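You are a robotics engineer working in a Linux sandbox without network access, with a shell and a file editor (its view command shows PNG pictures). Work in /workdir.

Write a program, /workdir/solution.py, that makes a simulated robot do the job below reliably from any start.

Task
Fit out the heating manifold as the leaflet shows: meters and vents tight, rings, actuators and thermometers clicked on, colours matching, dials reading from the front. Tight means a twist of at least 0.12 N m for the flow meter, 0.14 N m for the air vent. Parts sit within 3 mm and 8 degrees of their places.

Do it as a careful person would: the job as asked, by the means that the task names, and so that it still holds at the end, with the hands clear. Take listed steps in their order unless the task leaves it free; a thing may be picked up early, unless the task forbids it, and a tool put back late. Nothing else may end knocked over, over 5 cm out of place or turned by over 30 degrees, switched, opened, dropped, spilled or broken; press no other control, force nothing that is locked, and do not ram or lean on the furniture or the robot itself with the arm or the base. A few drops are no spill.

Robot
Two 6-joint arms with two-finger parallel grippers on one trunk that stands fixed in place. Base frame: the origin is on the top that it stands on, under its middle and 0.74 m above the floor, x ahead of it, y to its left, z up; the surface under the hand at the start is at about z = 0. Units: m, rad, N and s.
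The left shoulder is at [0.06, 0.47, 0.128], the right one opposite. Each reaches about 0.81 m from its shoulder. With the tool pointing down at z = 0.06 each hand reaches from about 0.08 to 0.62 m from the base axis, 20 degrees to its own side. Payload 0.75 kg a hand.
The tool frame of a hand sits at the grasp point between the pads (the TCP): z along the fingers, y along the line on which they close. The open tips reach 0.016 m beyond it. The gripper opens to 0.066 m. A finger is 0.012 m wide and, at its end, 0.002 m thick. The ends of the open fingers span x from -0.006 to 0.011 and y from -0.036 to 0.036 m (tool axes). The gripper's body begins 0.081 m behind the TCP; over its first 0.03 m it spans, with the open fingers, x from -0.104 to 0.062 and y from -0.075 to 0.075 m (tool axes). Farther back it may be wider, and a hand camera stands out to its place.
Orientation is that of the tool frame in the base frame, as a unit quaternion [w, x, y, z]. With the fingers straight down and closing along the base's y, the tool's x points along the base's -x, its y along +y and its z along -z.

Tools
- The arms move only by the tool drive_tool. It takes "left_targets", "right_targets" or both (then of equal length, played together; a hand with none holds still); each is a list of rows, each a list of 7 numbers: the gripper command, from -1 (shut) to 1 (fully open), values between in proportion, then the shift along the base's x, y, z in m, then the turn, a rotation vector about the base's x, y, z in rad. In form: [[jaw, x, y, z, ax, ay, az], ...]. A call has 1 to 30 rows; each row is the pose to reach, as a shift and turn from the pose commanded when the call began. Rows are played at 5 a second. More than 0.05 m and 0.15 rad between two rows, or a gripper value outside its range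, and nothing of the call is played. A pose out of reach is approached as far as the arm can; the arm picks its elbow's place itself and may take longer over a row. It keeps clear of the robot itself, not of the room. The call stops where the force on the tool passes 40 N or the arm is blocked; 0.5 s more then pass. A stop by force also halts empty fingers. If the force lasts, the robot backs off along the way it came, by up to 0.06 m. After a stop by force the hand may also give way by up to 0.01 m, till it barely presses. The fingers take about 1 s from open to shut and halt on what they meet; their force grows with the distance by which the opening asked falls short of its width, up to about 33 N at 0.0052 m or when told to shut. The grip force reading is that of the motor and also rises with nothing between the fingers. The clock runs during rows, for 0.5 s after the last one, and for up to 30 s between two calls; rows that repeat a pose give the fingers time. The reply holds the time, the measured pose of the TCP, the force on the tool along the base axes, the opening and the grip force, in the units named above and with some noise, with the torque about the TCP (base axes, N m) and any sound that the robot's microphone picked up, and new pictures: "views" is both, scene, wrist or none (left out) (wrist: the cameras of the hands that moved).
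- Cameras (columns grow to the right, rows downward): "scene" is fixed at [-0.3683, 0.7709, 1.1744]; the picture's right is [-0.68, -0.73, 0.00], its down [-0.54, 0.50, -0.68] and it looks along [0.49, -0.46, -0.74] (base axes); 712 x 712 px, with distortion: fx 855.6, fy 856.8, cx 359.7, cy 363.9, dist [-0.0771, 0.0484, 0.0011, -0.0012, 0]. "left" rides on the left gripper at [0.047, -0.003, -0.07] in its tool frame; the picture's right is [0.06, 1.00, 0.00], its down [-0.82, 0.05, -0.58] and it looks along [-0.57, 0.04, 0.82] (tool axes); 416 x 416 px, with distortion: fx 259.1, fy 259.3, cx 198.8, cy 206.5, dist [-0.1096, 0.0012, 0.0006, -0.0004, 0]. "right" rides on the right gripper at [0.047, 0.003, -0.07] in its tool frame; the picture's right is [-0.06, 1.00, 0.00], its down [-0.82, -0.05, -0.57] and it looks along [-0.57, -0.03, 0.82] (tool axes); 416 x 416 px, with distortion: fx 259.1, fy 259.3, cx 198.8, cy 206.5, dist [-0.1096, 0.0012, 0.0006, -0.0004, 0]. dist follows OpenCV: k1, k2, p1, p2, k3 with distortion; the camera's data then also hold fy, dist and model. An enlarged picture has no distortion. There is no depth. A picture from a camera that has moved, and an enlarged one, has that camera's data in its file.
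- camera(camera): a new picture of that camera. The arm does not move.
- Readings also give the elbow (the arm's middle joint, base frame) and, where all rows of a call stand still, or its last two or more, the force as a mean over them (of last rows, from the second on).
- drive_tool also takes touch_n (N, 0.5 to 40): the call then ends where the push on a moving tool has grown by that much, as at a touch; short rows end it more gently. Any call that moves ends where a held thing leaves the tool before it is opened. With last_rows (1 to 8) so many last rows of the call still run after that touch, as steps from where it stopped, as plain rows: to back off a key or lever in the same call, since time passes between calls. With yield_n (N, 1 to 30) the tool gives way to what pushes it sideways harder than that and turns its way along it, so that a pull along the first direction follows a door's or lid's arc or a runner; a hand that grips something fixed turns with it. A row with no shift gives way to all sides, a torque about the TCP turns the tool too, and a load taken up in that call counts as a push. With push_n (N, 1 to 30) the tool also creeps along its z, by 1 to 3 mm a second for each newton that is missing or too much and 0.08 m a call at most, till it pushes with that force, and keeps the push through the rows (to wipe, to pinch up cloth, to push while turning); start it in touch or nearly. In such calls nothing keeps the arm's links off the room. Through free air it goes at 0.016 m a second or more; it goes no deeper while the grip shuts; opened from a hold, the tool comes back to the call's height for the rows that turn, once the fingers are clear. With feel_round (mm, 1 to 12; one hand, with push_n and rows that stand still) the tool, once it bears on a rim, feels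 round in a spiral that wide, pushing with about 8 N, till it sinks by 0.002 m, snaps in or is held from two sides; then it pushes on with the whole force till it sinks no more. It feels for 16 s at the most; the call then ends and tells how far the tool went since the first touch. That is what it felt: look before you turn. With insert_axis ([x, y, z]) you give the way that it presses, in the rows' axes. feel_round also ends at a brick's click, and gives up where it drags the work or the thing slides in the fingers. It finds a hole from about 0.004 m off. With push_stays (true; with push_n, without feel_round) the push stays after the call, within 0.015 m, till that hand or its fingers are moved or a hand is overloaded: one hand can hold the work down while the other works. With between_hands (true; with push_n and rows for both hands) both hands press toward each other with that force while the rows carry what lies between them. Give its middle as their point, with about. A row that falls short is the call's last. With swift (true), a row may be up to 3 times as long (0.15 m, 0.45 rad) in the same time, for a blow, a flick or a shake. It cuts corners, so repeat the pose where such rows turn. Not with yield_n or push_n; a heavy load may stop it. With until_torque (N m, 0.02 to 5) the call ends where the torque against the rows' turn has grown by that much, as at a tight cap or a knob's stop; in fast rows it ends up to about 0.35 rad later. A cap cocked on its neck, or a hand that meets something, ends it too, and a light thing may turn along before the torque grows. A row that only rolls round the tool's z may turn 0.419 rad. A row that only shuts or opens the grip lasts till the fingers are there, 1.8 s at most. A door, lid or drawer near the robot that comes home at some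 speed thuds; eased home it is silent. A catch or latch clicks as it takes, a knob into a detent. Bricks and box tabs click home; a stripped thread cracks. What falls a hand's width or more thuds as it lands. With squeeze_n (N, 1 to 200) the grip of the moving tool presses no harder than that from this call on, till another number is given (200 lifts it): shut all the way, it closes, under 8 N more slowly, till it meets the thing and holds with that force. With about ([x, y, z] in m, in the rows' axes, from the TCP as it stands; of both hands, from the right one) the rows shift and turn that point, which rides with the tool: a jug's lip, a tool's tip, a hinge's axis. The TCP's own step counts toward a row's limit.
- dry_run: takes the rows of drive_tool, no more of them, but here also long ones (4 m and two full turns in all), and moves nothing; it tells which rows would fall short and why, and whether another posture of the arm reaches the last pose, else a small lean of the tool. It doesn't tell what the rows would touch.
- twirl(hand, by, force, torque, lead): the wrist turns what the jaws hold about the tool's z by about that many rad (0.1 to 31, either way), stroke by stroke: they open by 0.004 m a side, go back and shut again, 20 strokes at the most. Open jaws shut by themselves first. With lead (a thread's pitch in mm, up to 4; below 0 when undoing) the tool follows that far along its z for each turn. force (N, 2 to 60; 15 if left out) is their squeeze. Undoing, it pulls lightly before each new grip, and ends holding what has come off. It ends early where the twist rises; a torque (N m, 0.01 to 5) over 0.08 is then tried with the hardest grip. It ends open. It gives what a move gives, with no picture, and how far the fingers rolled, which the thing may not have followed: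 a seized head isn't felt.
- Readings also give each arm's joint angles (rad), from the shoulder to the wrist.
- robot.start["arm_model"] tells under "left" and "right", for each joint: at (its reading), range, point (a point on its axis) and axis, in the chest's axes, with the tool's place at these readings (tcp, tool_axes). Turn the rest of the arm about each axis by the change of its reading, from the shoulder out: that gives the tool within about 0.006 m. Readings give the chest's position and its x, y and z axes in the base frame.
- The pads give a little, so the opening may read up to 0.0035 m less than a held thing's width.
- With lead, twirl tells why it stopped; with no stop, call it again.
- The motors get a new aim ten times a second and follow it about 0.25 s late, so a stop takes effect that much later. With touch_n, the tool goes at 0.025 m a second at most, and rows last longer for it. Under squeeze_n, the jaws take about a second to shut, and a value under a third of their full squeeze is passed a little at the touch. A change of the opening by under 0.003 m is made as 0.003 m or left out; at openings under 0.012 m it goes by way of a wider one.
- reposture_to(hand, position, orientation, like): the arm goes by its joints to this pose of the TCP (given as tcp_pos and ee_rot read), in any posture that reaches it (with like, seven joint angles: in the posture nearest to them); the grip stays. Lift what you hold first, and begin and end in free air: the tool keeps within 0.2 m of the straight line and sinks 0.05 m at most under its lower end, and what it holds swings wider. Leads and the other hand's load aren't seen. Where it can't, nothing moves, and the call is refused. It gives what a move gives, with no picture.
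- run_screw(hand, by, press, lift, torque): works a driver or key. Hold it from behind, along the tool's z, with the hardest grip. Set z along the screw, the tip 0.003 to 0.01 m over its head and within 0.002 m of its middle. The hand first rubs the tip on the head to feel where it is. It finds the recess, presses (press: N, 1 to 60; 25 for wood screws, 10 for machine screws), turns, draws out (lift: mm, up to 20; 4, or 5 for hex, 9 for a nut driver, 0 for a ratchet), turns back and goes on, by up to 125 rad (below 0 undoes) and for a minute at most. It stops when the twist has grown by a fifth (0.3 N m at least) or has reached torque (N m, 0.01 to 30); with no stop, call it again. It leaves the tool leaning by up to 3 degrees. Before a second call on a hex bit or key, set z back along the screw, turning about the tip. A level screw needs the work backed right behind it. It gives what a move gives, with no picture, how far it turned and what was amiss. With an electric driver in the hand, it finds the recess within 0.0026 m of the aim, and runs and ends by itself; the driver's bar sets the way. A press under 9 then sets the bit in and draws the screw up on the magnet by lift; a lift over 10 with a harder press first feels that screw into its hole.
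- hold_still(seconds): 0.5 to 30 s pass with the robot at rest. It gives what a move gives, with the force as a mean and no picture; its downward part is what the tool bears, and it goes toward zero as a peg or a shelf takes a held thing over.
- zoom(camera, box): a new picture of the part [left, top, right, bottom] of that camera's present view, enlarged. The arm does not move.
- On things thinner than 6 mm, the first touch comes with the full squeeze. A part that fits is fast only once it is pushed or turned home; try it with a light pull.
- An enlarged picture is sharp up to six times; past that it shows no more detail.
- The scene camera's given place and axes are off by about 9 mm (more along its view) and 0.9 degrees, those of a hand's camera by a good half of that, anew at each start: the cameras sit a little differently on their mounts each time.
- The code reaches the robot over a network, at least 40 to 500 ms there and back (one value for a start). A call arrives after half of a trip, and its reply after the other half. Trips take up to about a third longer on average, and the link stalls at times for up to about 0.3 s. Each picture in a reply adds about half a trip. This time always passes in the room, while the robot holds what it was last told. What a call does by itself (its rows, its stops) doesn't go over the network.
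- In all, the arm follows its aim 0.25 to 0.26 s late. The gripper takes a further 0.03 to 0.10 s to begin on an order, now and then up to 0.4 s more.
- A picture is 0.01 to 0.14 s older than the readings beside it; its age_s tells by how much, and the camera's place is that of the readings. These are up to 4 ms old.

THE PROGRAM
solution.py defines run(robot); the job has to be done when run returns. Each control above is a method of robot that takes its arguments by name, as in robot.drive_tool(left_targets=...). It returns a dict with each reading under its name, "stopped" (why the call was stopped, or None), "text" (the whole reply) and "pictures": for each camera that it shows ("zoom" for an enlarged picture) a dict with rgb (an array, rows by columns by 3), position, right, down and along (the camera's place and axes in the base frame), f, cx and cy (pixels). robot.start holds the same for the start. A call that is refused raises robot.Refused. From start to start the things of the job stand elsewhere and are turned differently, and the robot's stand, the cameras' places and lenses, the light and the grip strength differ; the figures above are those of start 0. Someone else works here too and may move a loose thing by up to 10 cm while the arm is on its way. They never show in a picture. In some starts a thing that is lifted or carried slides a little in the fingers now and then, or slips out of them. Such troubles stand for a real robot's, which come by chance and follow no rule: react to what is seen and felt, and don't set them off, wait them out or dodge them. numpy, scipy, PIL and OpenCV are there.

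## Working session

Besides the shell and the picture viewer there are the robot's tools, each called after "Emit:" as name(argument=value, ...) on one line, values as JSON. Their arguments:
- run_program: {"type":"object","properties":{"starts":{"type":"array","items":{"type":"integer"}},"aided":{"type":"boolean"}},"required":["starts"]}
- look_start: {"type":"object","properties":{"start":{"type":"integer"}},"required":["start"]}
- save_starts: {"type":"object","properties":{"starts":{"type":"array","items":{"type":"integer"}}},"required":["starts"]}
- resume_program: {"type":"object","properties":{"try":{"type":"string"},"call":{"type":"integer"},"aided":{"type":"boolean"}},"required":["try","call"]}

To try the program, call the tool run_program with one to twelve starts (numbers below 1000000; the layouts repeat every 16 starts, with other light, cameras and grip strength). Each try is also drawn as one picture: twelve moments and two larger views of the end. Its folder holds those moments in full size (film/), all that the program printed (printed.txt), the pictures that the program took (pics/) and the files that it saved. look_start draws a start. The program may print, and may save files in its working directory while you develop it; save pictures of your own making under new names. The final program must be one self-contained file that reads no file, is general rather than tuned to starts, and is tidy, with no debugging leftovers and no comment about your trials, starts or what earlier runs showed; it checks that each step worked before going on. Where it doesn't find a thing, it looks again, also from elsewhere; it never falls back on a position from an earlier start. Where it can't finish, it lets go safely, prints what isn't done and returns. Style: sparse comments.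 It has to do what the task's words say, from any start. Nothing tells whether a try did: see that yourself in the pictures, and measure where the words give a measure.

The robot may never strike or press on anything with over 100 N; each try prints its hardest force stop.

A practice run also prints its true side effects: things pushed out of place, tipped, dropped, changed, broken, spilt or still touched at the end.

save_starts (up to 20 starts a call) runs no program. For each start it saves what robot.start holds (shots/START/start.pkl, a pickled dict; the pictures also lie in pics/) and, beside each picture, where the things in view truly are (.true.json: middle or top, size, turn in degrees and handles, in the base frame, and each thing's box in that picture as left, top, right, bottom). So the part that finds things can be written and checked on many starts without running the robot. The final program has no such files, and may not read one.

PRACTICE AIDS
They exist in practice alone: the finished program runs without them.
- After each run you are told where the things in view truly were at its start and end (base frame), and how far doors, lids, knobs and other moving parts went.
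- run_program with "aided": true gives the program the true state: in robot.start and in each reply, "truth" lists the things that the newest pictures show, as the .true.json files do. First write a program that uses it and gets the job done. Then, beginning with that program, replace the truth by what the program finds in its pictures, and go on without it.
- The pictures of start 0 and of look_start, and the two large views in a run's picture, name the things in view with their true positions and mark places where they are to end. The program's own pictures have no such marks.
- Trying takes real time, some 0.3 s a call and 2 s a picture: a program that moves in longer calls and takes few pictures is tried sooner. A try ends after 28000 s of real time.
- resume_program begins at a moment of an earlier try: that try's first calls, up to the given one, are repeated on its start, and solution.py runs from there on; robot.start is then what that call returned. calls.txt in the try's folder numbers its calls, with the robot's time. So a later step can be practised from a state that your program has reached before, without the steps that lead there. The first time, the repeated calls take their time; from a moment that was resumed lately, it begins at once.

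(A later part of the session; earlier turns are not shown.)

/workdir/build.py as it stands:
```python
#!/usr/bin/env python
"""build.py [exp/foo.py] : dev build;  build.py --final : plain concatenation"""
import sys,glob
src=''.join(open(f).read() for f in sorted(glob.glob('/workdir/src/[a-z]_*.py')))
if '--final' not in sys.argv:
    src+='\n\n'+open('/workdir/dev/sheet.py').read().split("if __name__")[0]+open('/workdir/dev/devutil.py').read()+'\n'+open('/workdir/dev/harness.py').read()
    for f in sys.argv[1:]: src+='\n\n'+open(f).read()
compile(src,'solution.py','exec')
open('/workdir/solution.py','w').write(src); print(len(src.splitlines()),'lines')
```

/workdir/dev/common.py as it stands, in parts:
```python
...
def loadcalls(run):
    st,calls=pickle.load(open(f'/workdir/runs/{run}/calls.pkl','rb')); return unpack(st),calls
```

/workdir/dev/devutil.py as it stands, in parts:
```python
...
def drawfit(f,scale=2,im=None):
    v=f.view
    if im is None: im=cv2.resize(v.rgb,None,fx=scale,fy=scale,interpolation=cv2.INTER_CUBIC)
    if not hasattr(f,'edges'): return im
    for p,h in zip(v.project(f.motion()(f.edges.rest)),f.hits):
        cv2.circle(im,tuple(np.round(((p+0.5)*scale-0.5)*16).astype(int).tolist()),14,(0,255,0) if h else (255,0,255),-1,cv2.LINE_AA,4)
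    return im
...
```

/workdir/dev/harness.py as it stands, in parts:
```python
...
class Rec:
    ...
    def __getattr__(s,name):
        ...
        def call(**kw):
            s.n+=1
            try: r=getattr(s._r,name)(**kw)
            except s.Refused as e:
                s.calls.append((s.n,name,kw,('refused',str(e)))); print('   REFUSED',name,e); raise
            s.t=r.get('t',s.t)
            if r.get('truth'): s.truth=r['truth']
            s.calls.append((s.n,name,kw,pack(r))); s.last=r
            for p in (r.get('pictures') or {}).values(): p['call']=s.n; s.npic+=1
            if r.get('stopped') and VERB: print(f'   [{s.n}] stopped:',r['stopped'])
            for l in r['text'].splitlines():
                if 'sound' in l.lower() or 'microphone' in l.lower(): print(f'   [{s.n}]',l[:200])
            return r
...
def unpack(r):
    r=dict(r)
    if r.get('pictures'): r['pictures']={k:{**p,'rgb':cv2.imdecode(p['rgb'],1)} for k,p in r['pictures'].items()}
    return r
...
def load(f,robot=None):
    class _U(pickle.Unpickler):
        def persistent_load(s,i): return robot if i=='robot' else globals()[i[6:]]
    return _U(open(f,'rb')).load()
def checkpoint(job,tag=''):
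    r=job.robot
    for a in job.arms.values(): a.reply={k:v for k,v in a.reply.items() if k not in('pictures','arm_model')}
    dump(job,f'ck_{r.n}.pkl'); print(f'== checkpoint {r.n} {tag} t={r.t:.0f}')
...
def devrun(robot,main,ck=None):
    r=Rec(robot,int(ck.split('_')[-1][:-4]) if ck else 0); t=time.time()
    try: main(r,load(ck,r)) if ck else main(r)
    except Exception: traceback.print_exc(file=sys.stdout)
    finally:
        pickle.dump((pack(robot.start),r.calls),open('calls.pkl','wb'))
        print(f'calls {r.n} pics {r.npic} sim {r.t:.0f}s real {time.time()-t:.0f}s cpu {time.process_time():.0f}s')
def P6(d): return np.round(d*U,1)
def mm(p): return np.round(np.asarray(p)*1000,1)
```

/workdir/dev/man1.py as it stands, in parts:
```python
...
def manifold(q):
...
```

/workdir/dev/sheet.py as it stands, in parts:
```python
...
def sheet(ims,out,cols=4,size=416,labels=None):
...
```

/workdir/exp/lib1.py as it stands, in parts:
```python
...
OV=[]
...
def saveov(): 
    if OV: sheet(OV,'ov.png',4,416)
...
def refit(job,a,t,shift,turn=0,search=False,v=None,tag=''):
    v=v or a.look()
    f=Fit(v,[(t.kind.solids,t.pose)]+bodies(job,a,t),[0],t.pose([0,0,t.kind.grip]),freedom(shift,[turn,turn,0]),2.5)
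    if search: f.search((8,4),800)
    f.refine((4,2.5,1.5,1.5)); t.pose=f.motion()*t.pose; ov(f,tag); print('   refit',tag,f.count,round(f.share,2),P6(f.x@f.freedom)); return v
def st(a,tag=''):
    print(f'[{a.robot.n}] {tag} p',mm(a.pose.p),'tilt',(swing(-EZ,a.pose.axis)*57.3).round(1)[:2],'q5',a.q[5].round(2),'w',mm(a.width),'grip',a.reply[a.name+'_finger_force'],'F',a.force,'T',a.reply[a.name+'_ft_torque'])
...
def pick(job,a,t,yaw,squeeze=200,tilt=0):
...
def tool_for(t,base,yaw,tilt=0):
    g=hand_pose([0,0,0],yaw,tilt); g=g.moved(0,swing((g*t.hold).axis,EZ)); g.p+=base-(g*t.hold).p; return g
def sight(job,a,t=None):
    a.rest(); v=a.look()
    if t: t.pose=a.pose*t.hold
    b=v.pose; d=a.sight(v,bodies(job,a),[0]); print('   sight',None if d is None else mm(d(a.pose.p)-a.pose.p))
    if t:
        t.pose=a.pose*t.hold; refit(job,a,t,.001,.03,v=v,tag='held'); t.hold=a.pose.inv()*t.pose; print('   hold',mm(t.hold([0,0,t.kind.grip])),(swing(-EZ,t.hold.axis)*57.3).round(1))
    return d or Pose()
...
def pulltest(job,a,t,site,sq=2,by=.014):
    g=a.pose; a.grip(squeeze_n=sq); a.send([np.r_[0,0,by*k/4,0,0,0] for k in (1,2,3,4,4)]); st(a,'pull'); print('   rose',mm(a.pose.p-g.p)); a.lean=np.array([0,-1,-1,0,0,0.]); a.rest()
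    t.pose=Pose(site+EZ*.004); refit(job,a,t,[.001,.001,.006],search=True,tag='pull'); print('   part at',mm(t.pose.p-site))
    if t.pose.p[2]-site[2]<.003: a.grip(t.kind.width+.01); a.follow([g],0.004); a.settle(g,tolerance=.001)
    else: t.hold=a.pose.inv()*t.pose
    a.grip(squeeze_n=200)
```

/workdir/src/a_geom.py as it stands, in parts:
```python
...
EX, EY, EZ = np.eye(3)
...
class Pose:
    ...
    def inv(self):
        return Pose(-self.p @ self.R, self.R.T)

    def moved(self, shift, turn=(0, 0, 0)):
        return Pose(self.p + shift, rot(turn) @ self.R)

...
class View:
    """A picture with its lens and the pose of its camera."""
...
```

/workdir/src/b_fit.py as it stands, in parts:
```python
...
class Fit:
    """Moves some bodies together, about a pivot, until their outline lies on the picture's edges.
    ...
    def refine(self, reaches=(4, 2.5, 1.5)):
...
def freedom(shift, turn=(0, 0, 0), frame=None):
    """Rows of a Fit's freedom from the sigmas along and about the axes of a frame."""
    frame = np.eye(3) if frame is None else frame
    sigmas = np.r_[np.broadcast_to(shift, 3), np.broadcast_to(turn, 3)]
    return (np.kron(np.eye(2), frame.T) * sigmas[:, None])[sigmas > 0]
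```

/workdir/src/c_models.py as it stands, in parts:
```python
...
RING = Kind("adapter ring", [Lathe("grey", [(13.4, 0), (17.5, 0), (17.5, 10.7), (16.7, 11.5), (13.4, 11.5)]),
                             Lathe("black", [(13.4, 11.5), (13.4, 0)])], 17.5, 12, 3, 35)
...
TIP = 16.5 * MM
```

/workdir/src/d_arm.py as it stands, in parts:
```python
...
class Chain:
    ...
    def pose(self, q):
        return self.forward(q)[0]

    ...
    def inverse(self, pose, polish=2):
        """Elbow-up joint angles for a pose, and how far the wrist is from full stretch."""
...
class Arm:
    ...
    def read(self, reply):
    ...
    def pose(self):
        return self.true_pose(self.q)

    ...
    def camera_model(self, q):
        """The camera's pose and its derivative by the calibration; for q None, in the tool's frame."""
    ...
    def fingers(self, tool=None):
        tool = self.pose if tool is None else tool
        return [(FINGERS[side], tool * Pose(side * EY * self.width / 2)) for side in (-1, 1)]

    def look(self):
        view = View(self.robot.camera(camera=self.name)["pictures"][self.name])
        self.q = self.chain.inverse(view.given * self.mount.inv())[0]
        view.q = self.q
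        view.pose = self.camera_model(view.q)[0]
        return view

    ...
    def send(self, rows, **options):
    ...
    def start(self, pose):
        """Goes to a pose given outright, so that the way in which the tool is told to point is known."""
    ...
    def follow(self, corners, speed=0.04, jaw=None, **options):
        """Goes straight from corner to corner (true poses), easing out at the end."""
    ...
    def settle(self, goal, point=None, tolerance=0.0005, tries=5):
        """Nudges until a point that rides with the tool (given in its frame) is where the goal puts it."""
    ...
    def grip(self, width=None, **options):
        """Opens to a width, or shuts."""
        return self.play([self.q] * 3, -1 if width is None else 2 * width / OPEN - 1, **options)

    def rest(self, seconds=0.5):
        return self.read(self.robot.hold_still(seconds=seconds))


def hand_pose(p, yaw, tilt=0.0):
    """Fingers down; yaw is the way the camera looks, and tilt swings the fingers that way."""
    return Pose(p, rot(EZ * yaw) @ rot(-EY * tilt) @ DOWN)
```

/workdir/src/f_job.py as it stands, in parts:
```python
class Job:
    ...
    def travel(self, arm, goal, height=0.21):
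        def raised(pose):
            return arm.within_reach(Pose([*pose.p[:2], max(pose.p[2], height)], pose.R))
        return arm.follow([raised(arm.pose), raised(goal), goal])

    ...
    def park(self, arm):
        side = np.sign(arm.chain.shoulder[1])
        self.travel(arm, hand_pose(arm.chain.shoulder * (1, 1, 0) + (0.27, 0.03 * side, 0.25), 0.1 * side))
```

```bash
cd /workdir && cat exp/e7.py; echo ------; cat exp/e8.py; echo ------; cat exp/e9.py; echo -----; cat dev/common.py dev/devutil.py dev/sheet.py dev/pics.py; cat runs/015*/printed.txt
```

```text
def main(r,job):
    a=job.arms['left']
    def series(step,n,sq):
        out=[];q0=a.q[5]
        a.grip(squeeze_n=sq)
        for k in range(n):
            ax=a.chain.pose(a.q+a.lag(a.q,a.lean)).axis
            a.read(r.drive_tool(left_targets=[[-1,0,0,0]+floats(ax*step)]))
            out.append((round(q0-a.q[5],3),round(float(np.dot(a.reply['left_ft_torque'],ax)),2)))
            if a.reply['stopped']: print(a.reply['stopped'])
        print(sq,a.reply['left_finger_force'],' '.join(f'{x}:{y}' for x,y in out))
    series(0.03,14,10); series(0.05,6,15); series(0.05,6,22); series(-0.03,16,200); series(0.05,26,200); text(a.reply); series(0.4,3,200); series(-0.03,12,200)
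def run(robot): devrun(robot,main,'/workdir/runs/011_start0/ck_208.pkl')
------
def main(r,job):
    for b in job.arms.values(): b.aim=b.reading.R
    a=job.arms['left']; m=job.things[0]; m.pose=job.manifold*Pose([.0425,.0825,.060])
    try:
        a.grip(0.04); a.follow([a.pose.moved(EZ*.07)]); a.start(hand_pose([.3,.25,.2],0)); text(a.reply); st(a,'start')
        a.roll(2.7); st(a,'roll'); a.roll(-2.7); st(a,'roll'); a.roll(0); st(a,'roll')
        t=job.things[11]; pick(job,a,t,-0.9)
        site=m.pose([0,0,.064]); yaw=-0.7
        def rel(tag): st(a,tag); print('   base-site',mm((a.pose*t.hold).p-site),'t',r.t); text(a.reply)
        job.travel(a,tool_for(t,site+EZ*.012,yaw),0.17); d=sight(job,a,t); site=d(site)
        g=tool_for(t,site+EZ*.003,yaw); a.follow([g],0.01); a.settle(g,t.hold.p,.001); rel('above')
        site=site-EZ*.040
        a.follow([tool_for(t,site+EZ*.006,yaw)],0.005,touch_n=6); rel('down'); OV.append(a.look().rgb)
        checkpoint(job,'collar on tube')
        for f in (5,10,20):
            a.send([np.zeros(6)]*6,push_n=f); rel(f'push {f}'); 
        OV.append(a.look().rgb); a.grip(0.04); rel('open'); a.follow([a.pose.moved(EZ*.02)]); a.rest(); t.pose=Pose(site); refit(job,a,t,.002); print(mm(t.pose.p-site))
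        a.follow([a.pose.moved(EZ*.06)]); checkpoint(job,'collar done')
    finally: saveov()
def run(robot): devrun(robot,main,'/workdir/runs/011_start0/ck_208.pkl')
------
def main(r,job):
    a=job.arms['left']; m=job.things[0]; t=job.things[11]; site=m.pose([0,0,.024])
    try:
        for lim in (5,9,16):
            profile(a,t,site,.001,30,lim); a.send([np.zeros(6)]*6,push_n=1); pulltest(job,a,t,site)
    finally: saveov()
def run(robot): devrun(robot,main,'/workdir/runs/013_start0/ck_231.pkl')
-----
import sys,pickle,json,glob,time; sys.path.insert(0,'/workdir/dev')
for _f in sorted(glob.glob('/workdir/src/[a-y]_*.py')): exec(compile(open(_f).read(),_f,'exec'))
from sheet import sheet
exec(open('/workdir/dev/devutil.py').read())
def loadpic(base):
    p=json.load(open(base+'.json')); p['rgb']=cv2.imread(base+'.png')[:,:,::-1].copy(); return p
exec(open('/workdir/dev/harness.py').read())
def loadcalls(run):
    st,calls=pickle.load(open(f'/workdir/runs/{run}/calls.pkl','rb')); return unpack(st),calls
import pickle, time
np.set_printoptions(suppress=True,linewidth=170,precision=3)
U=np.array([1e3,1e3,1e3,57.3,57.3,57.3])
def drawfit(f,scale=2,im=None):
    v=f.view
    if im is None: im=cv2.resize(v.rgb,None,fx=scale,fy=scale,interpolation=cv2.INTER_CUBIC)
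    if not hasattr(f,'edges'): return im
    for p,h in zip(v.project(f.motion()(f.edges.rest)),f.hits):
        cv2.circle(im,tuple(np.round(((p+0.5)*scale-0.5)*16).astype(int).tolist()),14,(0,255,0) if h else (255,0,255),-1,cv2.LINE_AA,4)
    return im
def darkmask(v): v.blocked=ndimage.binary_dilation(ndimage.binary_opening(v.rgb.max(2)<55,iterations=5),iterations=3)
def readpose(st,h):
    q=st[h+'_ee_rot']; return Pose(st[h+'_tcp_pos'],Rotation.from_quat(list(q[1:])+[q[0]]).as_matrix())
import cv2,numpy as np,pickle,sys
def sheet(ims,out,cols=4,size=416,labels=None):
    o=[]
    for k,i in enumerate(ims):
        i=np.ascontiguousarray(i[:,:,::-1])
        if i.shape[0]!=size or i.shape[1]!=size:
            s=size/max(i.shape[:2]); j=cv2.resize(i,None,fx=s,fy=s,interpolation=cv2.INTER_AREA if s<1 else cv2.INTER_CUBIC)
            i=np.zeros((size,size,3),np.uint8); i[:j.shape[0],:j.shape[1]]=j[:size,:size]
        cv2.putText(i,str(labels[k] if labels else k),(3,14),0,0.5,(0,255,255),1); o.append(i)
    o+=[o[0]*0]*(-len(o)%cols)
    cv2.imwrite(out,np.vstack([np.hstack(o[k:k+cols]) for k in range(0,len(o),cols)]))
if __name__=='__main__':
    log=pickle.load(open(sys.argv[1]+'/log.pkl','rb'))
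    idx=list(eval(sys.argv[2])) if len(sys.argv)>2 else range(len(log))
    sheet([log[i]['pic']['rgb'] for i in idx],'v/a.png',int(sys.argv[3]) if len(sys.argv)>3 else 4,int(sys.argv[4]) if len(sys.argv)>4 else 416,[f"{i} {log[i]['tag']}" for i in idx])
import sys,glob,cv2,os; sys.path.insert(0,'/workdir/dev')
from sheet import sheet
fs=sorted(glob.glob(f'/workdir/runs/{sys.argv[1]}*/pics/*.png')); fs=eval('fs'+sys.argv[2]) if len(sys.argv)>2 else fs
sheet([cv2.imread(f)[:,:,::-1] for f in fs],'/workdir/v/a.png',int(sys.argv[3]) if len(sys.argv)>3 else 4,int(sys.argv[4]) if len(sys.argv)>4 else 400,[os.path.basename(f)[:-4] for f in fs])
   z:F 5.4:4 4.7:3 3.6:3 3.1:2 2.0:2 1.5:2 0.6:6
[241] pull p [374.  131.  110.7] tilt [2.9 4.2] q5 0.12 w 24.0 grip 3.2 F [-2.4  2.1 -2.4] T [-0.16, -0.05, 0.03]
   rose [-0.7  1.5  6.4]
   refit pull 76 0.73 [0.  0.8 2.4 0.  0.  0. ]
   part at [0.  0.8 6.4]
   z:F 6.4:-2 6.4:1 6.6:2 6.4:2 6.2:2 5.8:2 4.8:4 4.3:3 3.4:3 3.1:3 2.2:3 1.3:4 0.8:3 -0.2:3 -0.7:4 -0.8:7 -0.8:8 -0.8:11
[265] pull p [374.  131.1 110.4] tilt [2.9 4.2] q5 0.12 w 24.0 grip 4.2 F [-0.5  2.6 -3.6] T [-0.19, -0.1, -0.12]
   rose [-0.1  0.8  6.4]
   refit pull 79 0.81 [-0.1  0.6  1.4  0.   0.   0. ]
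   part at [-0.1  0.6  5.4]
   z:F 5.9:-2 6.0:0 6.0:0 5.8:1 5.6:3 5.4:4 4.7:4 2.9:3 2.7:3 1.3:2 1.1:2 0.9:2 0.4:4 0.1:5 -0.4:4 -1.4:3 -1.8:6 -1.8:9 -1.8:11 -1.9:11 -1.9:13 -2.0:14 -2.0:15 -2.0:15 -2.1:16
[296] pull p [373.8 131.  109.7] tilt [2.8 4.1] q5 0.12 w 24.0 grip 4.3 F [-0.4  0.6 -3.8] T [-0.12, -0.06, 0.03]
   rose [-0.3  0.8  6. ]
   refit pull 83 0.86 [0.  0.3 0.6 0.  0.  0. ]
   part at [0.  0.3 4.6]
calls 299 pics 3 sim 461s real 102s cpu 1s
```

View /workdir/start0/pics/000_scene.png

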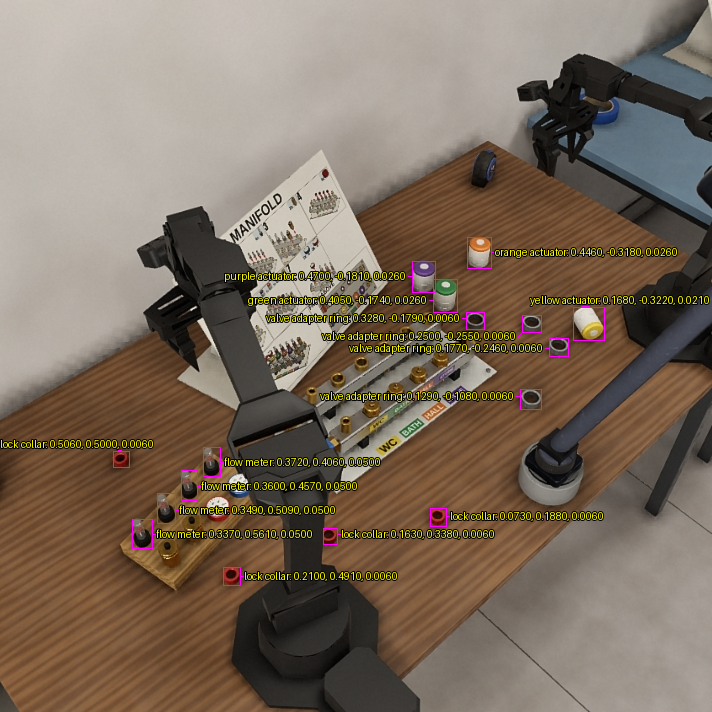

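```bash
cd /workdir && ls v | head -80; ls runs; ls runs/002*/pics | head -30
```

```text
a.png
b.png
sc0.png
sc1.png
sc2.png
sc3.png
002_start13
003_start13
004_start13
005_start13
005_start15
005_start8
006_start0
007_start0
008_start0
009_start0
010_start0
011_start0
012_start0
013_start0
014_start0
015_start0
000_left.json
000_left.png
000_right.json
000_right.png
000_scene.json
000_scene.png
001_zoom.json
001_zoom.png
002_zoom.json
002_zoom.png
003_zoom.json
003_zoom.png
004_zoom.json
004_zoom.png
005_zoom.json
005_zoom.png
006_zoom.json
006_zoom.png
007_zoom.json
007_zoom.png
008_zoom.json
008_zoom.png
009_zoom.json
009_zoom.png
010_zoom.json
010_zoom.png
```

```bash
cd /workdir && python dev/pics.py 002 "[3:]" 5 300; ls runs/002*/pics/*.png | wc -l;  ls runs/003*/pics/*.png | wc -l; ls runs/004*/pics/*.png | wc -l
```

```text
13
8
43
```

View /workdir/v/a.png

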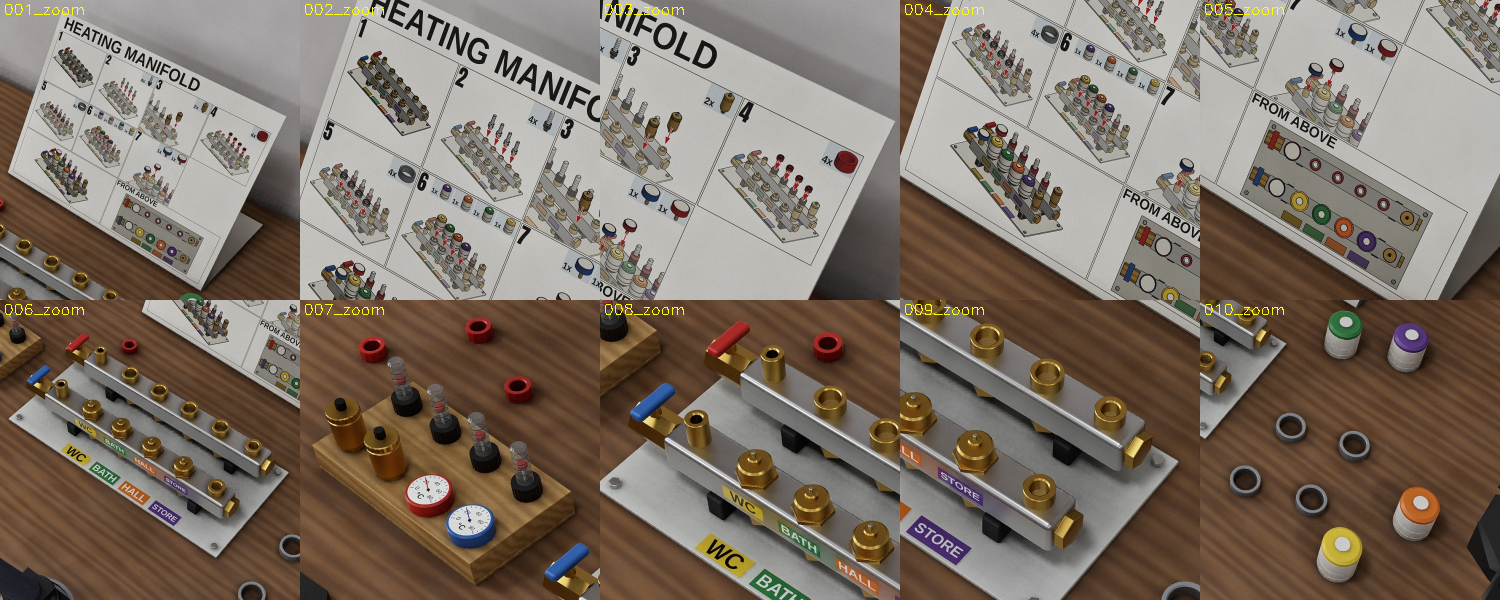

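```bash
cd /workdir && cat > exp/e10.py <<'EOF'
def extra(a):
    ls=[l for l in a.reply['text'].splitlines() if not l.startswith(('left_','right_','chest','t:'))]
    return ' | '.join(ls)[:300]
def profile2(a,t,site,step,n,limit=30):
    out=[];base=None
    for k in range(n):
        a.send([np.r_[0,0,-step,0,0,0]]*2); out.append(f'{((a.pose*t.hold).p-site)[2]*1000:.1f}:{a.force[2]:.0f}')
        e=extra(a)
        if base is None: base=e
        elif e!=base: out.append('<'+e+'>')
        if a.force[2]>limit or a.reply['stopped']: break
    print('   z:F',' '.join(out)); return k+1
def main(r,job):
    a=job.arms['left']; m=job.things[0]; t=job.things[11]; site=m.pose([0,0,.024])
    try:
        print(list(a.reply.keys()))
        g=hand_pose(a.pose.p,-0.7); g.p+=site+EZ*.005-(g*Pose(t.hold.p)).p; 
        a.grip(.04); a.rest(); t.pose=Pose(site); refit(job,a,t,[.001,.001,.003],tag='free'); print(mm(t.pose.p-site))
        g=hand_pose(t.pose.p+EZ*(.005+TIP),-0.7); a.follow([g.moved(EZ*.003)],0.01); a.settle(g); a.grip(squeeze_n=200); st(a,'shut'); t.hold=a.pose.inv()*t.pose
        for lim in (24,36):
            profile2(a,t,site,.002,30,lim); a.send([np.zeros(6)]*6,push_n=1); pulltest(job,a,t,site)
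        a.grip(0.04); a.follow([a.pose.moved(EZ*.08)]); job.park(a)
        a=job.arms['right']; a.start(hand_pose([.3,-.35,.22],0.3))
        t=job.things[14]; pick(job,a,t,0.6)
        site=job.manifold([-.0425,-.0825,.061]); yaw=0.3
        def rel(tag): st(a,tag); print('   base-site',mm((a.pose*t.hold).p-site),'t',r.t,extra(a))
        job.travel(a,tool_for(t,site+EZ*.035,yaw),0.15); d=sight(job,a,t); site=d(site)
        g=tool_for(t,site+EZ*.016,yaw); a.follow([g],0.01); a.settle(g,t.hold.p,.0006); rel('above')
        checkpoint(job,'ring above')
        profile2(a,t,site,.002,30,34); OV.append(a.look().rgb);  a.send([np.zeros(6)]*6,push_n=1); rel('unloaded')
        a.grip(0.05); rel('open'); a.follow([a.pose.moved(EZ*.02)]); a.rest(); t.pose=Pose(site); refit(job,a,t,[.001,.001,.004],search=True); print(mm(t.pose.p-site))
        a.follow([a.pose.moved(EZ*.05)]); checkpoint(job,'ring done')
    finally: saveov()
def run(robot): devrun(robot,main,'/workdir/runs/013_start0/ck_231.pkl')
EOF
python build.py exp/lib1.py exp/e10.py
```

```text
1067 lines
```

Emit:
resume_program(try="013_start0", call=231)

```text
start 0: the program ran to its end; ended at 525 s after 111 calls; force stops 0; side effects: none; picture: runs/016_start0/film.png
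truly, at the start (base frame, m): lock collar middle [0.21, 0.491, 0.006], turned 7.0 degrees; lock collar middle [0.506, 0.5, 0.006], turned 38.0 degrees; lock collar middle [0.073, 0.188, 0.006], turned 140.0 degrees; lock collar middle [0.163, 0.338, 0.006], turned -123.0 degrees; flow meter middle [0.337, 0.561, 0.05], turned -77.0 degrees; valve adapter ring middle [0.129, -0.108, 0.006], turned -89.0 degrees; yellow actuator middle [0.168, -0.322, 0.021], turned -29.0 degrees; flow meter middle [0.349, 0.509, 0.05], turned -77.0 degrees; valve adapter ring middle [0.177, -0.246, 0.006], turned -111.0 degrees; green actuator middle [0.405, -0.174, 0.026], turned -85.0 degrees; flow meter middle [0.36, 0.457, 0.05], turned -77.0 degrees; valve adapter ring middle [0.328, -0.179, 0.006], turned -124.0 degrees; orange actuator middle [0.446, -0.318, 0.026], turned -118.0 degrees; flow meter middle [0.372, 0.406, 0.05], turned -77.0 degrees; valve adapter ring middle [0.25, -0.255, 0.006], turned -63.0 degrees; purple actuator middle [0.47, -0.181, 0.026], turned -75.0 degrees
truly, at the end (base frame, m): lock collar middle [0.21, 0.491, 0.006], turned 7.0 degrees; lock collar middle [0.506, 0.5, 0.006], turned 38.0 degrees; lock collar middle [0.073, 0.188, 0.006], turned 140.0 degrees; lock collar middle [0.355, 0.148, 0.09], turned -115.0 degrees; flow meter middle [0.337, 0.561, 0.05], turned -77.0 degrees; valve adapter ring middle [0.129, -0.108, 0.006], turned -89.0 degrees; yellow actuator middle [0.168, -0.322, 0.021], turned -29.0 degrees; flow meter middle [0.348, 0.509, 0.05], turned -77.0 degrees; valve adapter ring middle [0.177, -0.246, 0.006], turned -111.0 degrees; green actuator middle [0.405, -0.174, 0.026], turned -85.0 degrees; flow meter middle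 [0.36, 0.457, 0.05], turned -77.0 degrees; valve adapter ring middle [0.27, -0.018, 0.068], turned -141.0 degrees; orange actuator middle [0.446, -0.318, 0.026], turned -118.0 degrees; flow meter middle [0.355, 0.148, 0.092], turned -113.0 degrees; valve adapter ring middle [0.25, -0.255, 0.006], turned -63.0 degrees; purple actuator middle [0.47, -0.181, 0.026], turned -75.0 degrees
-0.7:24 -0.7:27
[249] pull p [373.5 131.5 110.9] tilt [0.2 0.3] q5 0.14 w 24.0 grip 3.6 F [ 0.   1.  -3.3] T [-0.19, -0.17, -0.07]
   rose [-0.2  0.9  5.3]
   refit pull 78 0.78 [ 0.7  0.3 -2.1  0.   0.   0. ]
   part at [0.7 0.3 1.9]
   z:F -1.2:5 -1.3:6 -1.3:8 -1.3:9 -1.4:12 -1.4:13 -1.4:15 -1.5:17 -1.5:20 -1.6:21 -1.6:24 -1.6:25 -2.1:27 -2.5:28 -3.4:29 -4.3:32 -4.6:33 -5.6:33 -5.8:39
[277] pull p [372.  133.2 104.6] tilt [-0.7 -0.1] q5 0.14 w 24.0 grip 3.8 F [0.1 1.3 0.8] T [-0.16, -0.07, 0.08]
   rose [-2.6  2.3  4.1]
   refit pull 48 0.69 [ 0.6  0.7 -1.2  0.   0.   0. ]
   part at [0.6 0.7 2.8]
   refit hover 232 0.76 [ 6.  -4.5  0.9  0.   0.   0. ]
[291] pre p [ 342.9 -195.6   36.9] tilt [-0.5  0.3] q5 0.16 w 51.0 grip 0.1 F [0.7 0.  3.2] T [-0.02, 0.05, -0.06]
   refit pre 237 0.68 [ 0.   0.2 -0.6  0.   0.   0. ]
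   miss [-0.1  0.4 -0.2  0.3  0.  -0. ]
   miss [-0.1  0.4 -0.2  0.3  0.  -0. ]
[295] shut p [ 342.8 -196.1   19.3] tilt [0.3 0. ] q5 0.16 w 33.8 grip 33.1 F [-1.6 -0.1  4.6] T [-0.04, -0.06, 0.09]
[296] lifted p [ 342.3 -196.4   52.8] tilt [0.2 0.1] q5 0.16 w 33.8 grip 32.7 F [-0.7 -0.1 -5. ] T [0.07, -0.01, 0.05]
   refit held 323 0.88 [ 0.9  0.6 -1.1  2.3 -3.9  0. ]
   hold [-0.8  0.1 17.3] [ 0.6 -4.3  0. ]
   sight [ 0.1 -0.2 -0.1]
   refit held 213 0.75 [ 0.3 -0.  -0.7 -0.6 -0.1  0. ]
   hold [-1.2 -0.  17.9] [ 1.2 -4.2  0. ]
[305] above p [288.  -34.9  97. ] tilt [-0.2  4.6] q5 0.74 w 33.8 grip 32.9 F [ 4.7  9.1 -0.9] T [0.06, 0.01, -0.03]
   base-site [ 0.1 -0.3 15.1] t 477.0 right joints allow a turn about the tool's z of: [2.269, -3.665]
== checkpoint 305 ring above t=477
   z:F 14.2:0 13.7:-0 12.4:1 11.5:0 9.8:2 9.1:1 8.2:1 6.7:2 5.5:2 4.5:2 3.1:1 2.3:3 1.5:4 1.4:7 1.3:9 1.1:10 0.4:13 0.4:13 0.4:16 0.4:15 0.4:17 0.3:19 -0.7:19 <right joints allow a turn about the tool's z of: [2.269, -3.665] | heard: snap> -1.1:23 -1.1:25 -1.2:26 -1.4:28 -1.9:29 -2.8:29 -4.2:28
[337] unloaded p [288.6 -34.2  77.5] tilt [1.9 3.5] q5 0.72 w 34.0 grip 33.4 F [-3.6 -4.6  2.3] T [0.08, -0.18, 0.01]
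   base-site [ 1.2  1.2 -4.3] t 517.5 right joints allow a turn about the tool's z of: [2.269, -3.665]
[338] open p [288.9 -33.7  77.5] tilt [2.  3.5] q5 0.72 w 50.0 grip 0.1 F [1.7 4.  0.6] T [-0.06, -0.02, -0.01]
   base-site [ 1.5  1.7 -4.3] t 519.4 right joints allow a turn about the tool's z of: [2.269, -3.665]
   refit  77 0.97 [-0.9  0.2  1.1  0.   0.   0. ]
[-0.9  0.2  1.1]
== checkpoint 342 ring done t=524
calls 342 pics 9 sim 524s real 171s cpu 1s
```

```bash
cd /workdir && head -12 runs/016_start0/printed.txt; cat > /tmp/h.py <<'EOF'
exec(open('/workdir/dev/common.py').read())
for run in ['010_start0','011_start0','012_start0','013_start0','014_start0','015_start0','016_start0']:
    st,calls=loadcalls(run)
    for n,name,kw,r in calls:
        if isinstance(r,dict) and 'heard' in r['text']: print(run,n,name,{k:v for k,v in kw.items() if 'targets' not in k},[l for l in r['text'].splitlines() if 'heard' in l], r.get('heard'))
print(calls[-3][3]['text'])
EOF
python /tmp/h.py; sed -i "s/if 'sound' in l.lower() or 'microphone' in l.lower()/if 'heard' in l.lower()/" dev/harness.py
```

```text
['stopped', 'text', 't', 'left_tcp_pos', 'left_ee_rot', 'left_ft_force', 'left_ft_torque', 'left_gripper_width', 'left_finger_force', 'left_joint angles', 'left_elbow', 'right_tcp_pos', 'right_ee_rot', 'right_ft_force', 'right_ft_torque', 'right_gripper_width', 'right_finger_force', 'right_joint angles', 'right_elbow', "left joints allow a turn about the tool's z of", 'chest position', 'chest axes']
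   refit free 80 0.77 [-0.5  0.5 -0.2  0.   0.   0. ]
[-0.5  0.5 -0.2]
[237] shut p [374.1 130.1 105.6] tilt [-0.2  0.1] q5 0.14 w 23.2 grip 32.4 F [1.  1.1 3.7] T [0.01, -0.1, -0.01]
   z:F -0.3:7 -0.3:11 -0.3:12 -0.3:15 -0.3:17 -0.7:19 -0.7:21 -0.7:24 -0.7:27
[249] pull p [373.5 131.5 110.9] tilt [0.2 0.3] q5 0.14 w 24.0 grip 3.6 F [ 0.   1.  -3.3] T [-0.19, -0.17, -0.07]
   rose [-0.2  0.9  5.3]
   refit pull 78 0.78 [ 0.7  0.3 -2.1  0.   0.   0. ]
   part at [0.7 0.3 1.9]
   z:F -1.2:5 -1.3:6 -1.3:8 -1.3:9 -1.4:12 -1.4:13 -1.4:15 -1.5:17 -1.5:20 -1.6:21 -1.6:24 -1.6:25 -2.1:27 -2.5:28 -3.4:29 -4.3:32 -4.6:33 -5.6:33 -5.8:39
[277] pull p [372.  133.2 104.6] tilt [-0.7 -0.1] q5 0.14 w 24.0 grip 3.8 F [0.1 1.3 0.8] T [-0.16, -0.07, 0.08]
   rose [-2.6  2.3  4.1]
016_start0 328 drive_tool {} ['heard: snap'] snap
t: 522.2
left_tcp_pos: [0.308, 0.5209, 0.2565]
left_ee_rot: [0.022, -0.043, 0.999, 0.009]
left_ft_force: [0.3, -0.7, 0.2]
left_mean force: [0.06, -0.16, -0.18]
left_ft_torque: [-0.02, 0.02, 0.03]
left_gripper_width: 0.0395
left_finger_force: 0.0
left_joint angles: [-0.194, -0.375, 0.0, 1.857, -0.012, 1.616, -0.11]
left_elbow: [0.0059, 0.4599, 0.4289]
right_tcp_pos: [0.2709, -0.0229, 0.0876]
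right_ee_rot: [-0.043, -0.172, 0.984, 0.009]
right_ft_force: [-2.3, -3.5, -2.5]
right_mean force: [-1.97, -3.59, -2.99]
right_ft_torque: [0.05, -0.04, 0.0]
right_gripper_width: 0.05
right_finger_force: 0.1
right_joint angles: [1.098, 0.553, 0.0, 1.237, 0.082, 1.388, 0.735]
right_elbow: [0.155, -0.2853, 0.3522]
chest position: [-0.0001, 0.0002, 0.1281]
chest axes: [[1.0, 0.0, 0.0], [0.0, 1.0, 0.0], [0.0, 0.0, 1.0]]
```

View /workdir/runs/016_start0/ov.png

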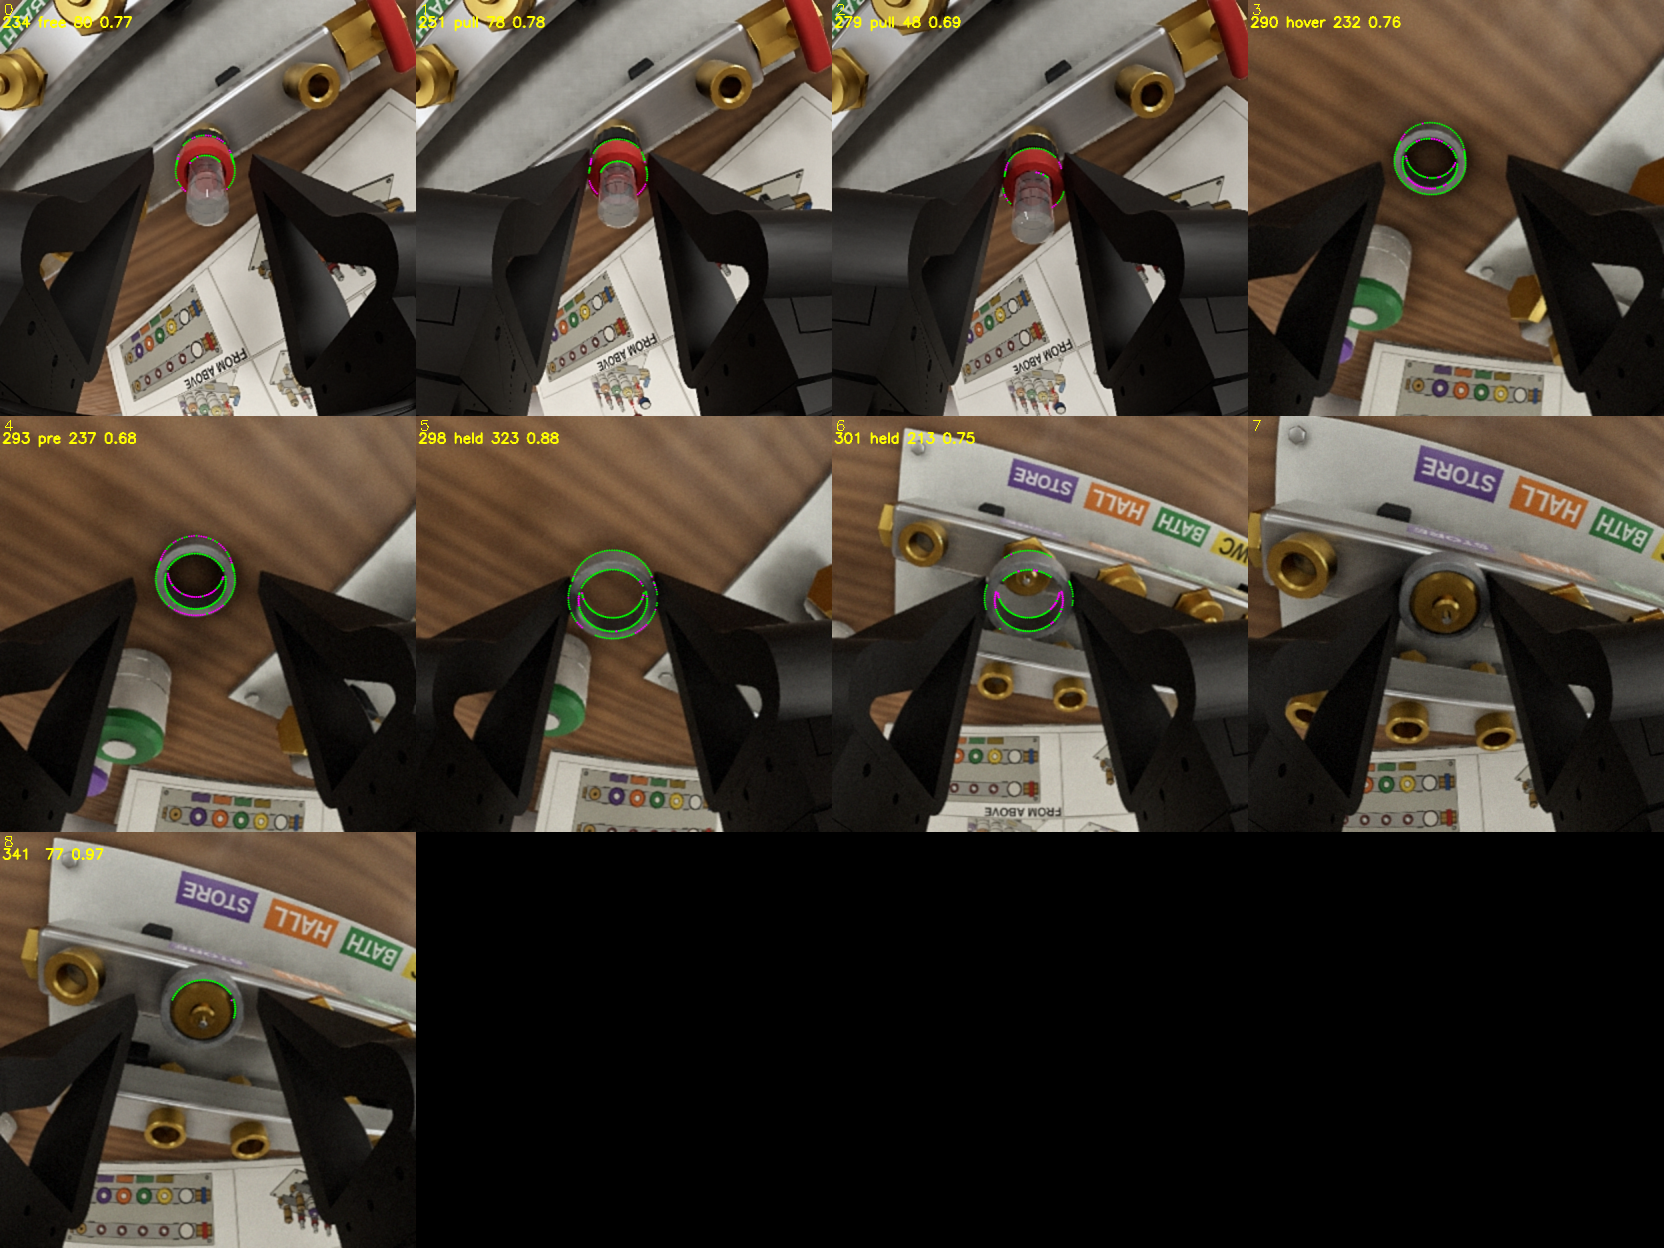

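```bash
cd /workdir && cat > /tmp/h.py <<'EOF'
exec(open('/workdir/dev/common.py').read()); exec(open('/workdir/exp/lib1.py').read())
ims=[]
def pics(run):
    st,calls=loadcalls(run)
    return {n:unpack(r) for n,name,kw,r in calls if isinstance(r,dict) and r.get('pictures')}
A=pics('015_start0'); B=pics('016_start0')
for P,ns in ((A,list(A)),(B,[234,251,279]),(B,[290,293,298,301,336,341])):
    for n in ns:
        if n not in P: print(n,list(P)); continue
        im=list(P[n]['pictures'].values())[0]['rgb'][110:240,135:265]
        ims.append((np.clip((im/255.)**0.7,0,1)*255).astype(np.uint8))
sheet(ims,'v/a.png',3,400)
job=load('runs/016_start0/ck_305.pkl'); a=job.arms['right']
for n in (290,293,298):
    r=B[n]; a.read(r); v=View(r['pictures']['right']); v.q=a.chain.inverse(v.given*a.mount.inv())[0]; v.pose=a.camera_model(v.q)[0]
    p=Pose([.3428,-.196,0 if n<298 else .0335])
    for turn in (0,.1):
        f=Fit(v,[(RING.solids,p)]+a.fingers(),[0],p.p,freedom(.002,[turn,turn,0]),2.5).refine((4,2.5,1.5,1.5)); print(n,f.count,round(f.share,2),P6(f.x@f.freedom))
EOF
python /tmp/h.py
```

```text
Traceback (most recent call last):
  File "/tmp/h.py", line 15, in <module>
    r=B[n]; a.read(r); v=View(r['pictures']['right']); v.q=a.chain.inverse(v.given*a.mount.inv())[0]; v.pose=a.camera_model(v.q)[0]
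            ~~~~~~^^^
  File "/workdir/src/d_arm.py", line 97, in read
    w, x, y, z = reply[self.name + "_ee_rot"]
                 ~~~~~^^^^^^^^^^^^^^^^^^^^^^^
KeyError: 'right_ee_rot'
```

View /workdir/v/a.png

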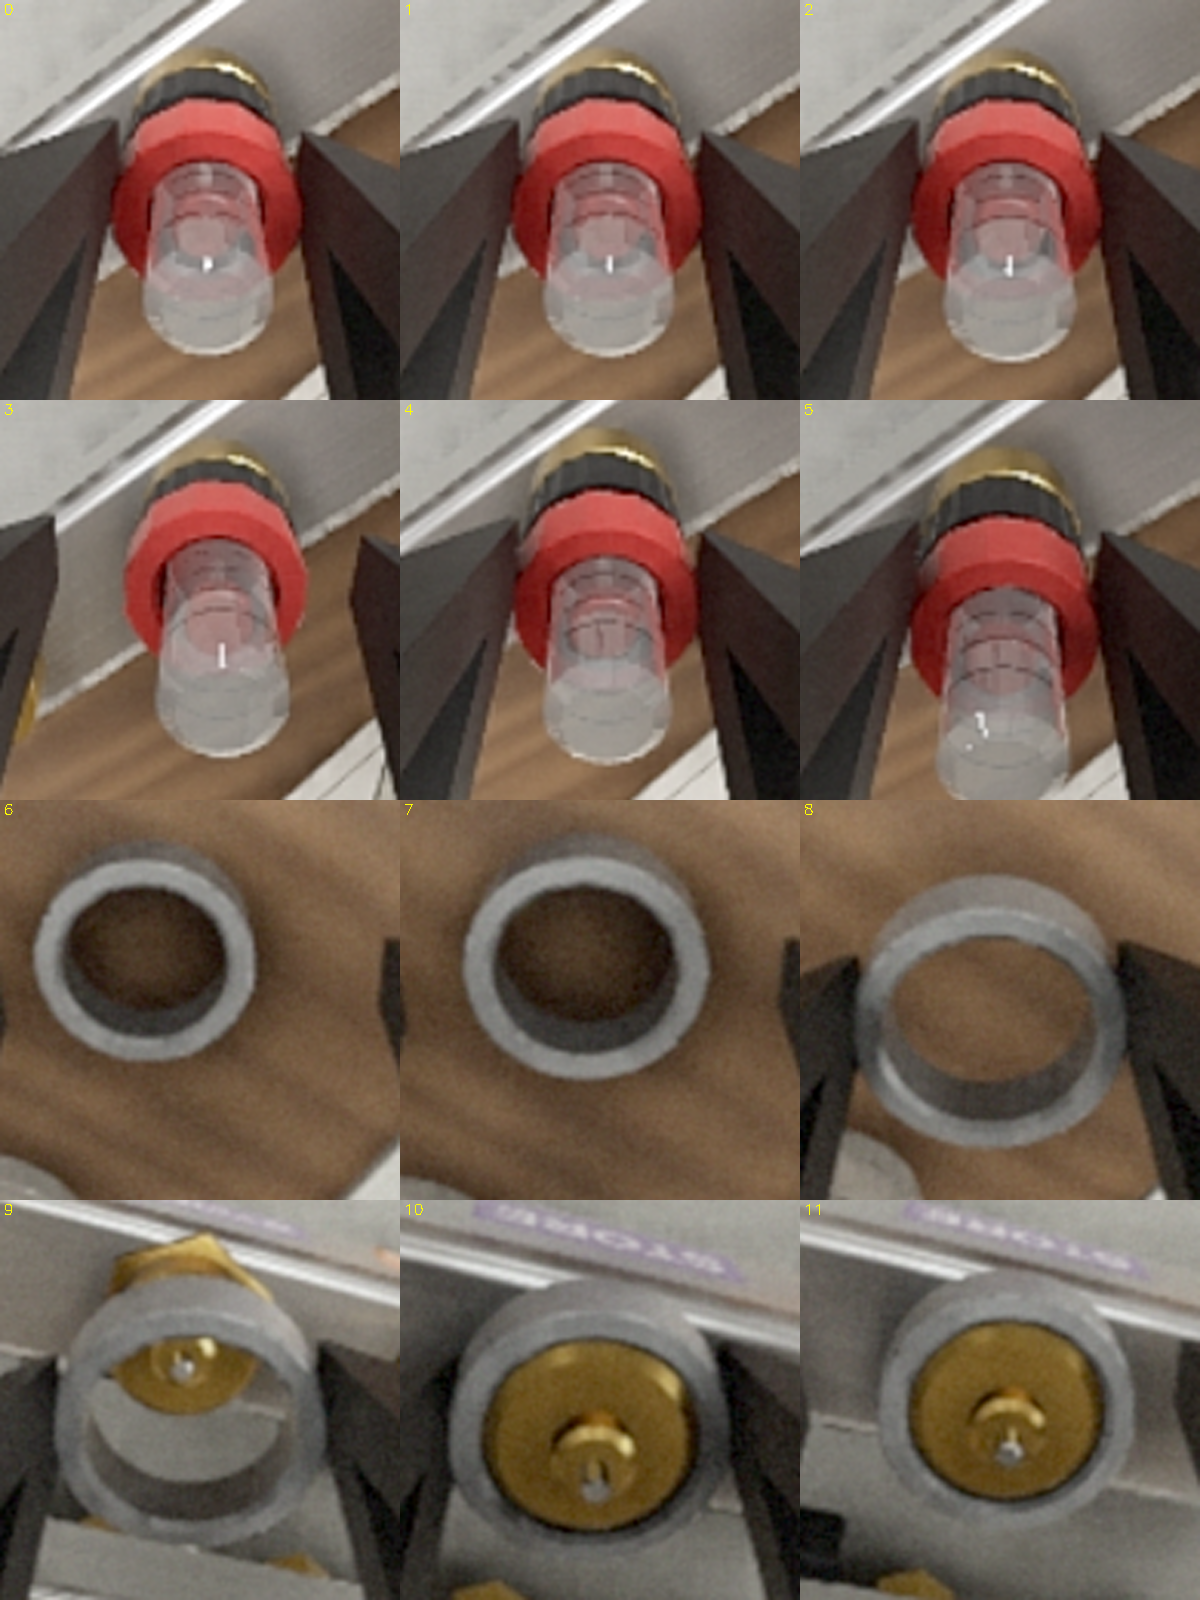

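```bash
cd /workdir && cat > /tmp/h.py <<'EOF'
exec(open('/workdir/dev/common.py').read()); exec(open('/workdir/exp/lib1.py').read())
def pics(run):
    st,calls=loadcalls(run)
    return {n:unpack(r) for n,name,kw,r in calls if isinstance(r,dict) and r.get('pictures')}
B=pics('016_start0')
job=load('runs/016_start0/ck_305.pkl'); a=job.arms['right']
print(list(B[290].keys()))
ims=[]
for n,w in ((290,.051),(293,.051),(298,.0338)):
    r=B[n]; v=View(r['pictures']['right']); a.q=v.q=a.chain.inverse(v.given*a.mount.inv())[0]; v.pose=a.camera_model(v.q)[0]; a.width=w
    p=Pose([.3428,-.196,0 if n<298 else .0335])
    for turn in (0,.1):
        f=Fit(v,[(RING.solids,p)]+a.fingers(),[0],p.p,freedom(.002,[turn,turn,0]),2.5).refine((4,2.5,1.5,1.5)); print(n,f.count,round(f.share,2),P6(f.x@f.freedom))
        ims.append(drawfit(f,4)[440:960,540:1060])
sheet(ims,'v/a.png',3,520)
EOF
python /tmp/h.py
```

```text
['stopped', 'text', 'taken', 'pictures']
290 251 0.81 [ 0.1 -0.6  1.1  0.   0.   0. ]
290 271 0.92 [ 0.7 -0.3  0.2  1.1 -2.6  0. ]
293 241 0.7 [ 0.3 -0.4  0.2  0.   0.   0. ]
293 323 0.97 [ 0.9 -0.  -0.1  1.5 -2.5  0. ]
298 192 0.5 [ 0.8  0.1 -0.6  0.   0.   0. ]
298 326 0.87 [ 1.   0.2 -0.3  2.2 -3.9  0. ]
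```

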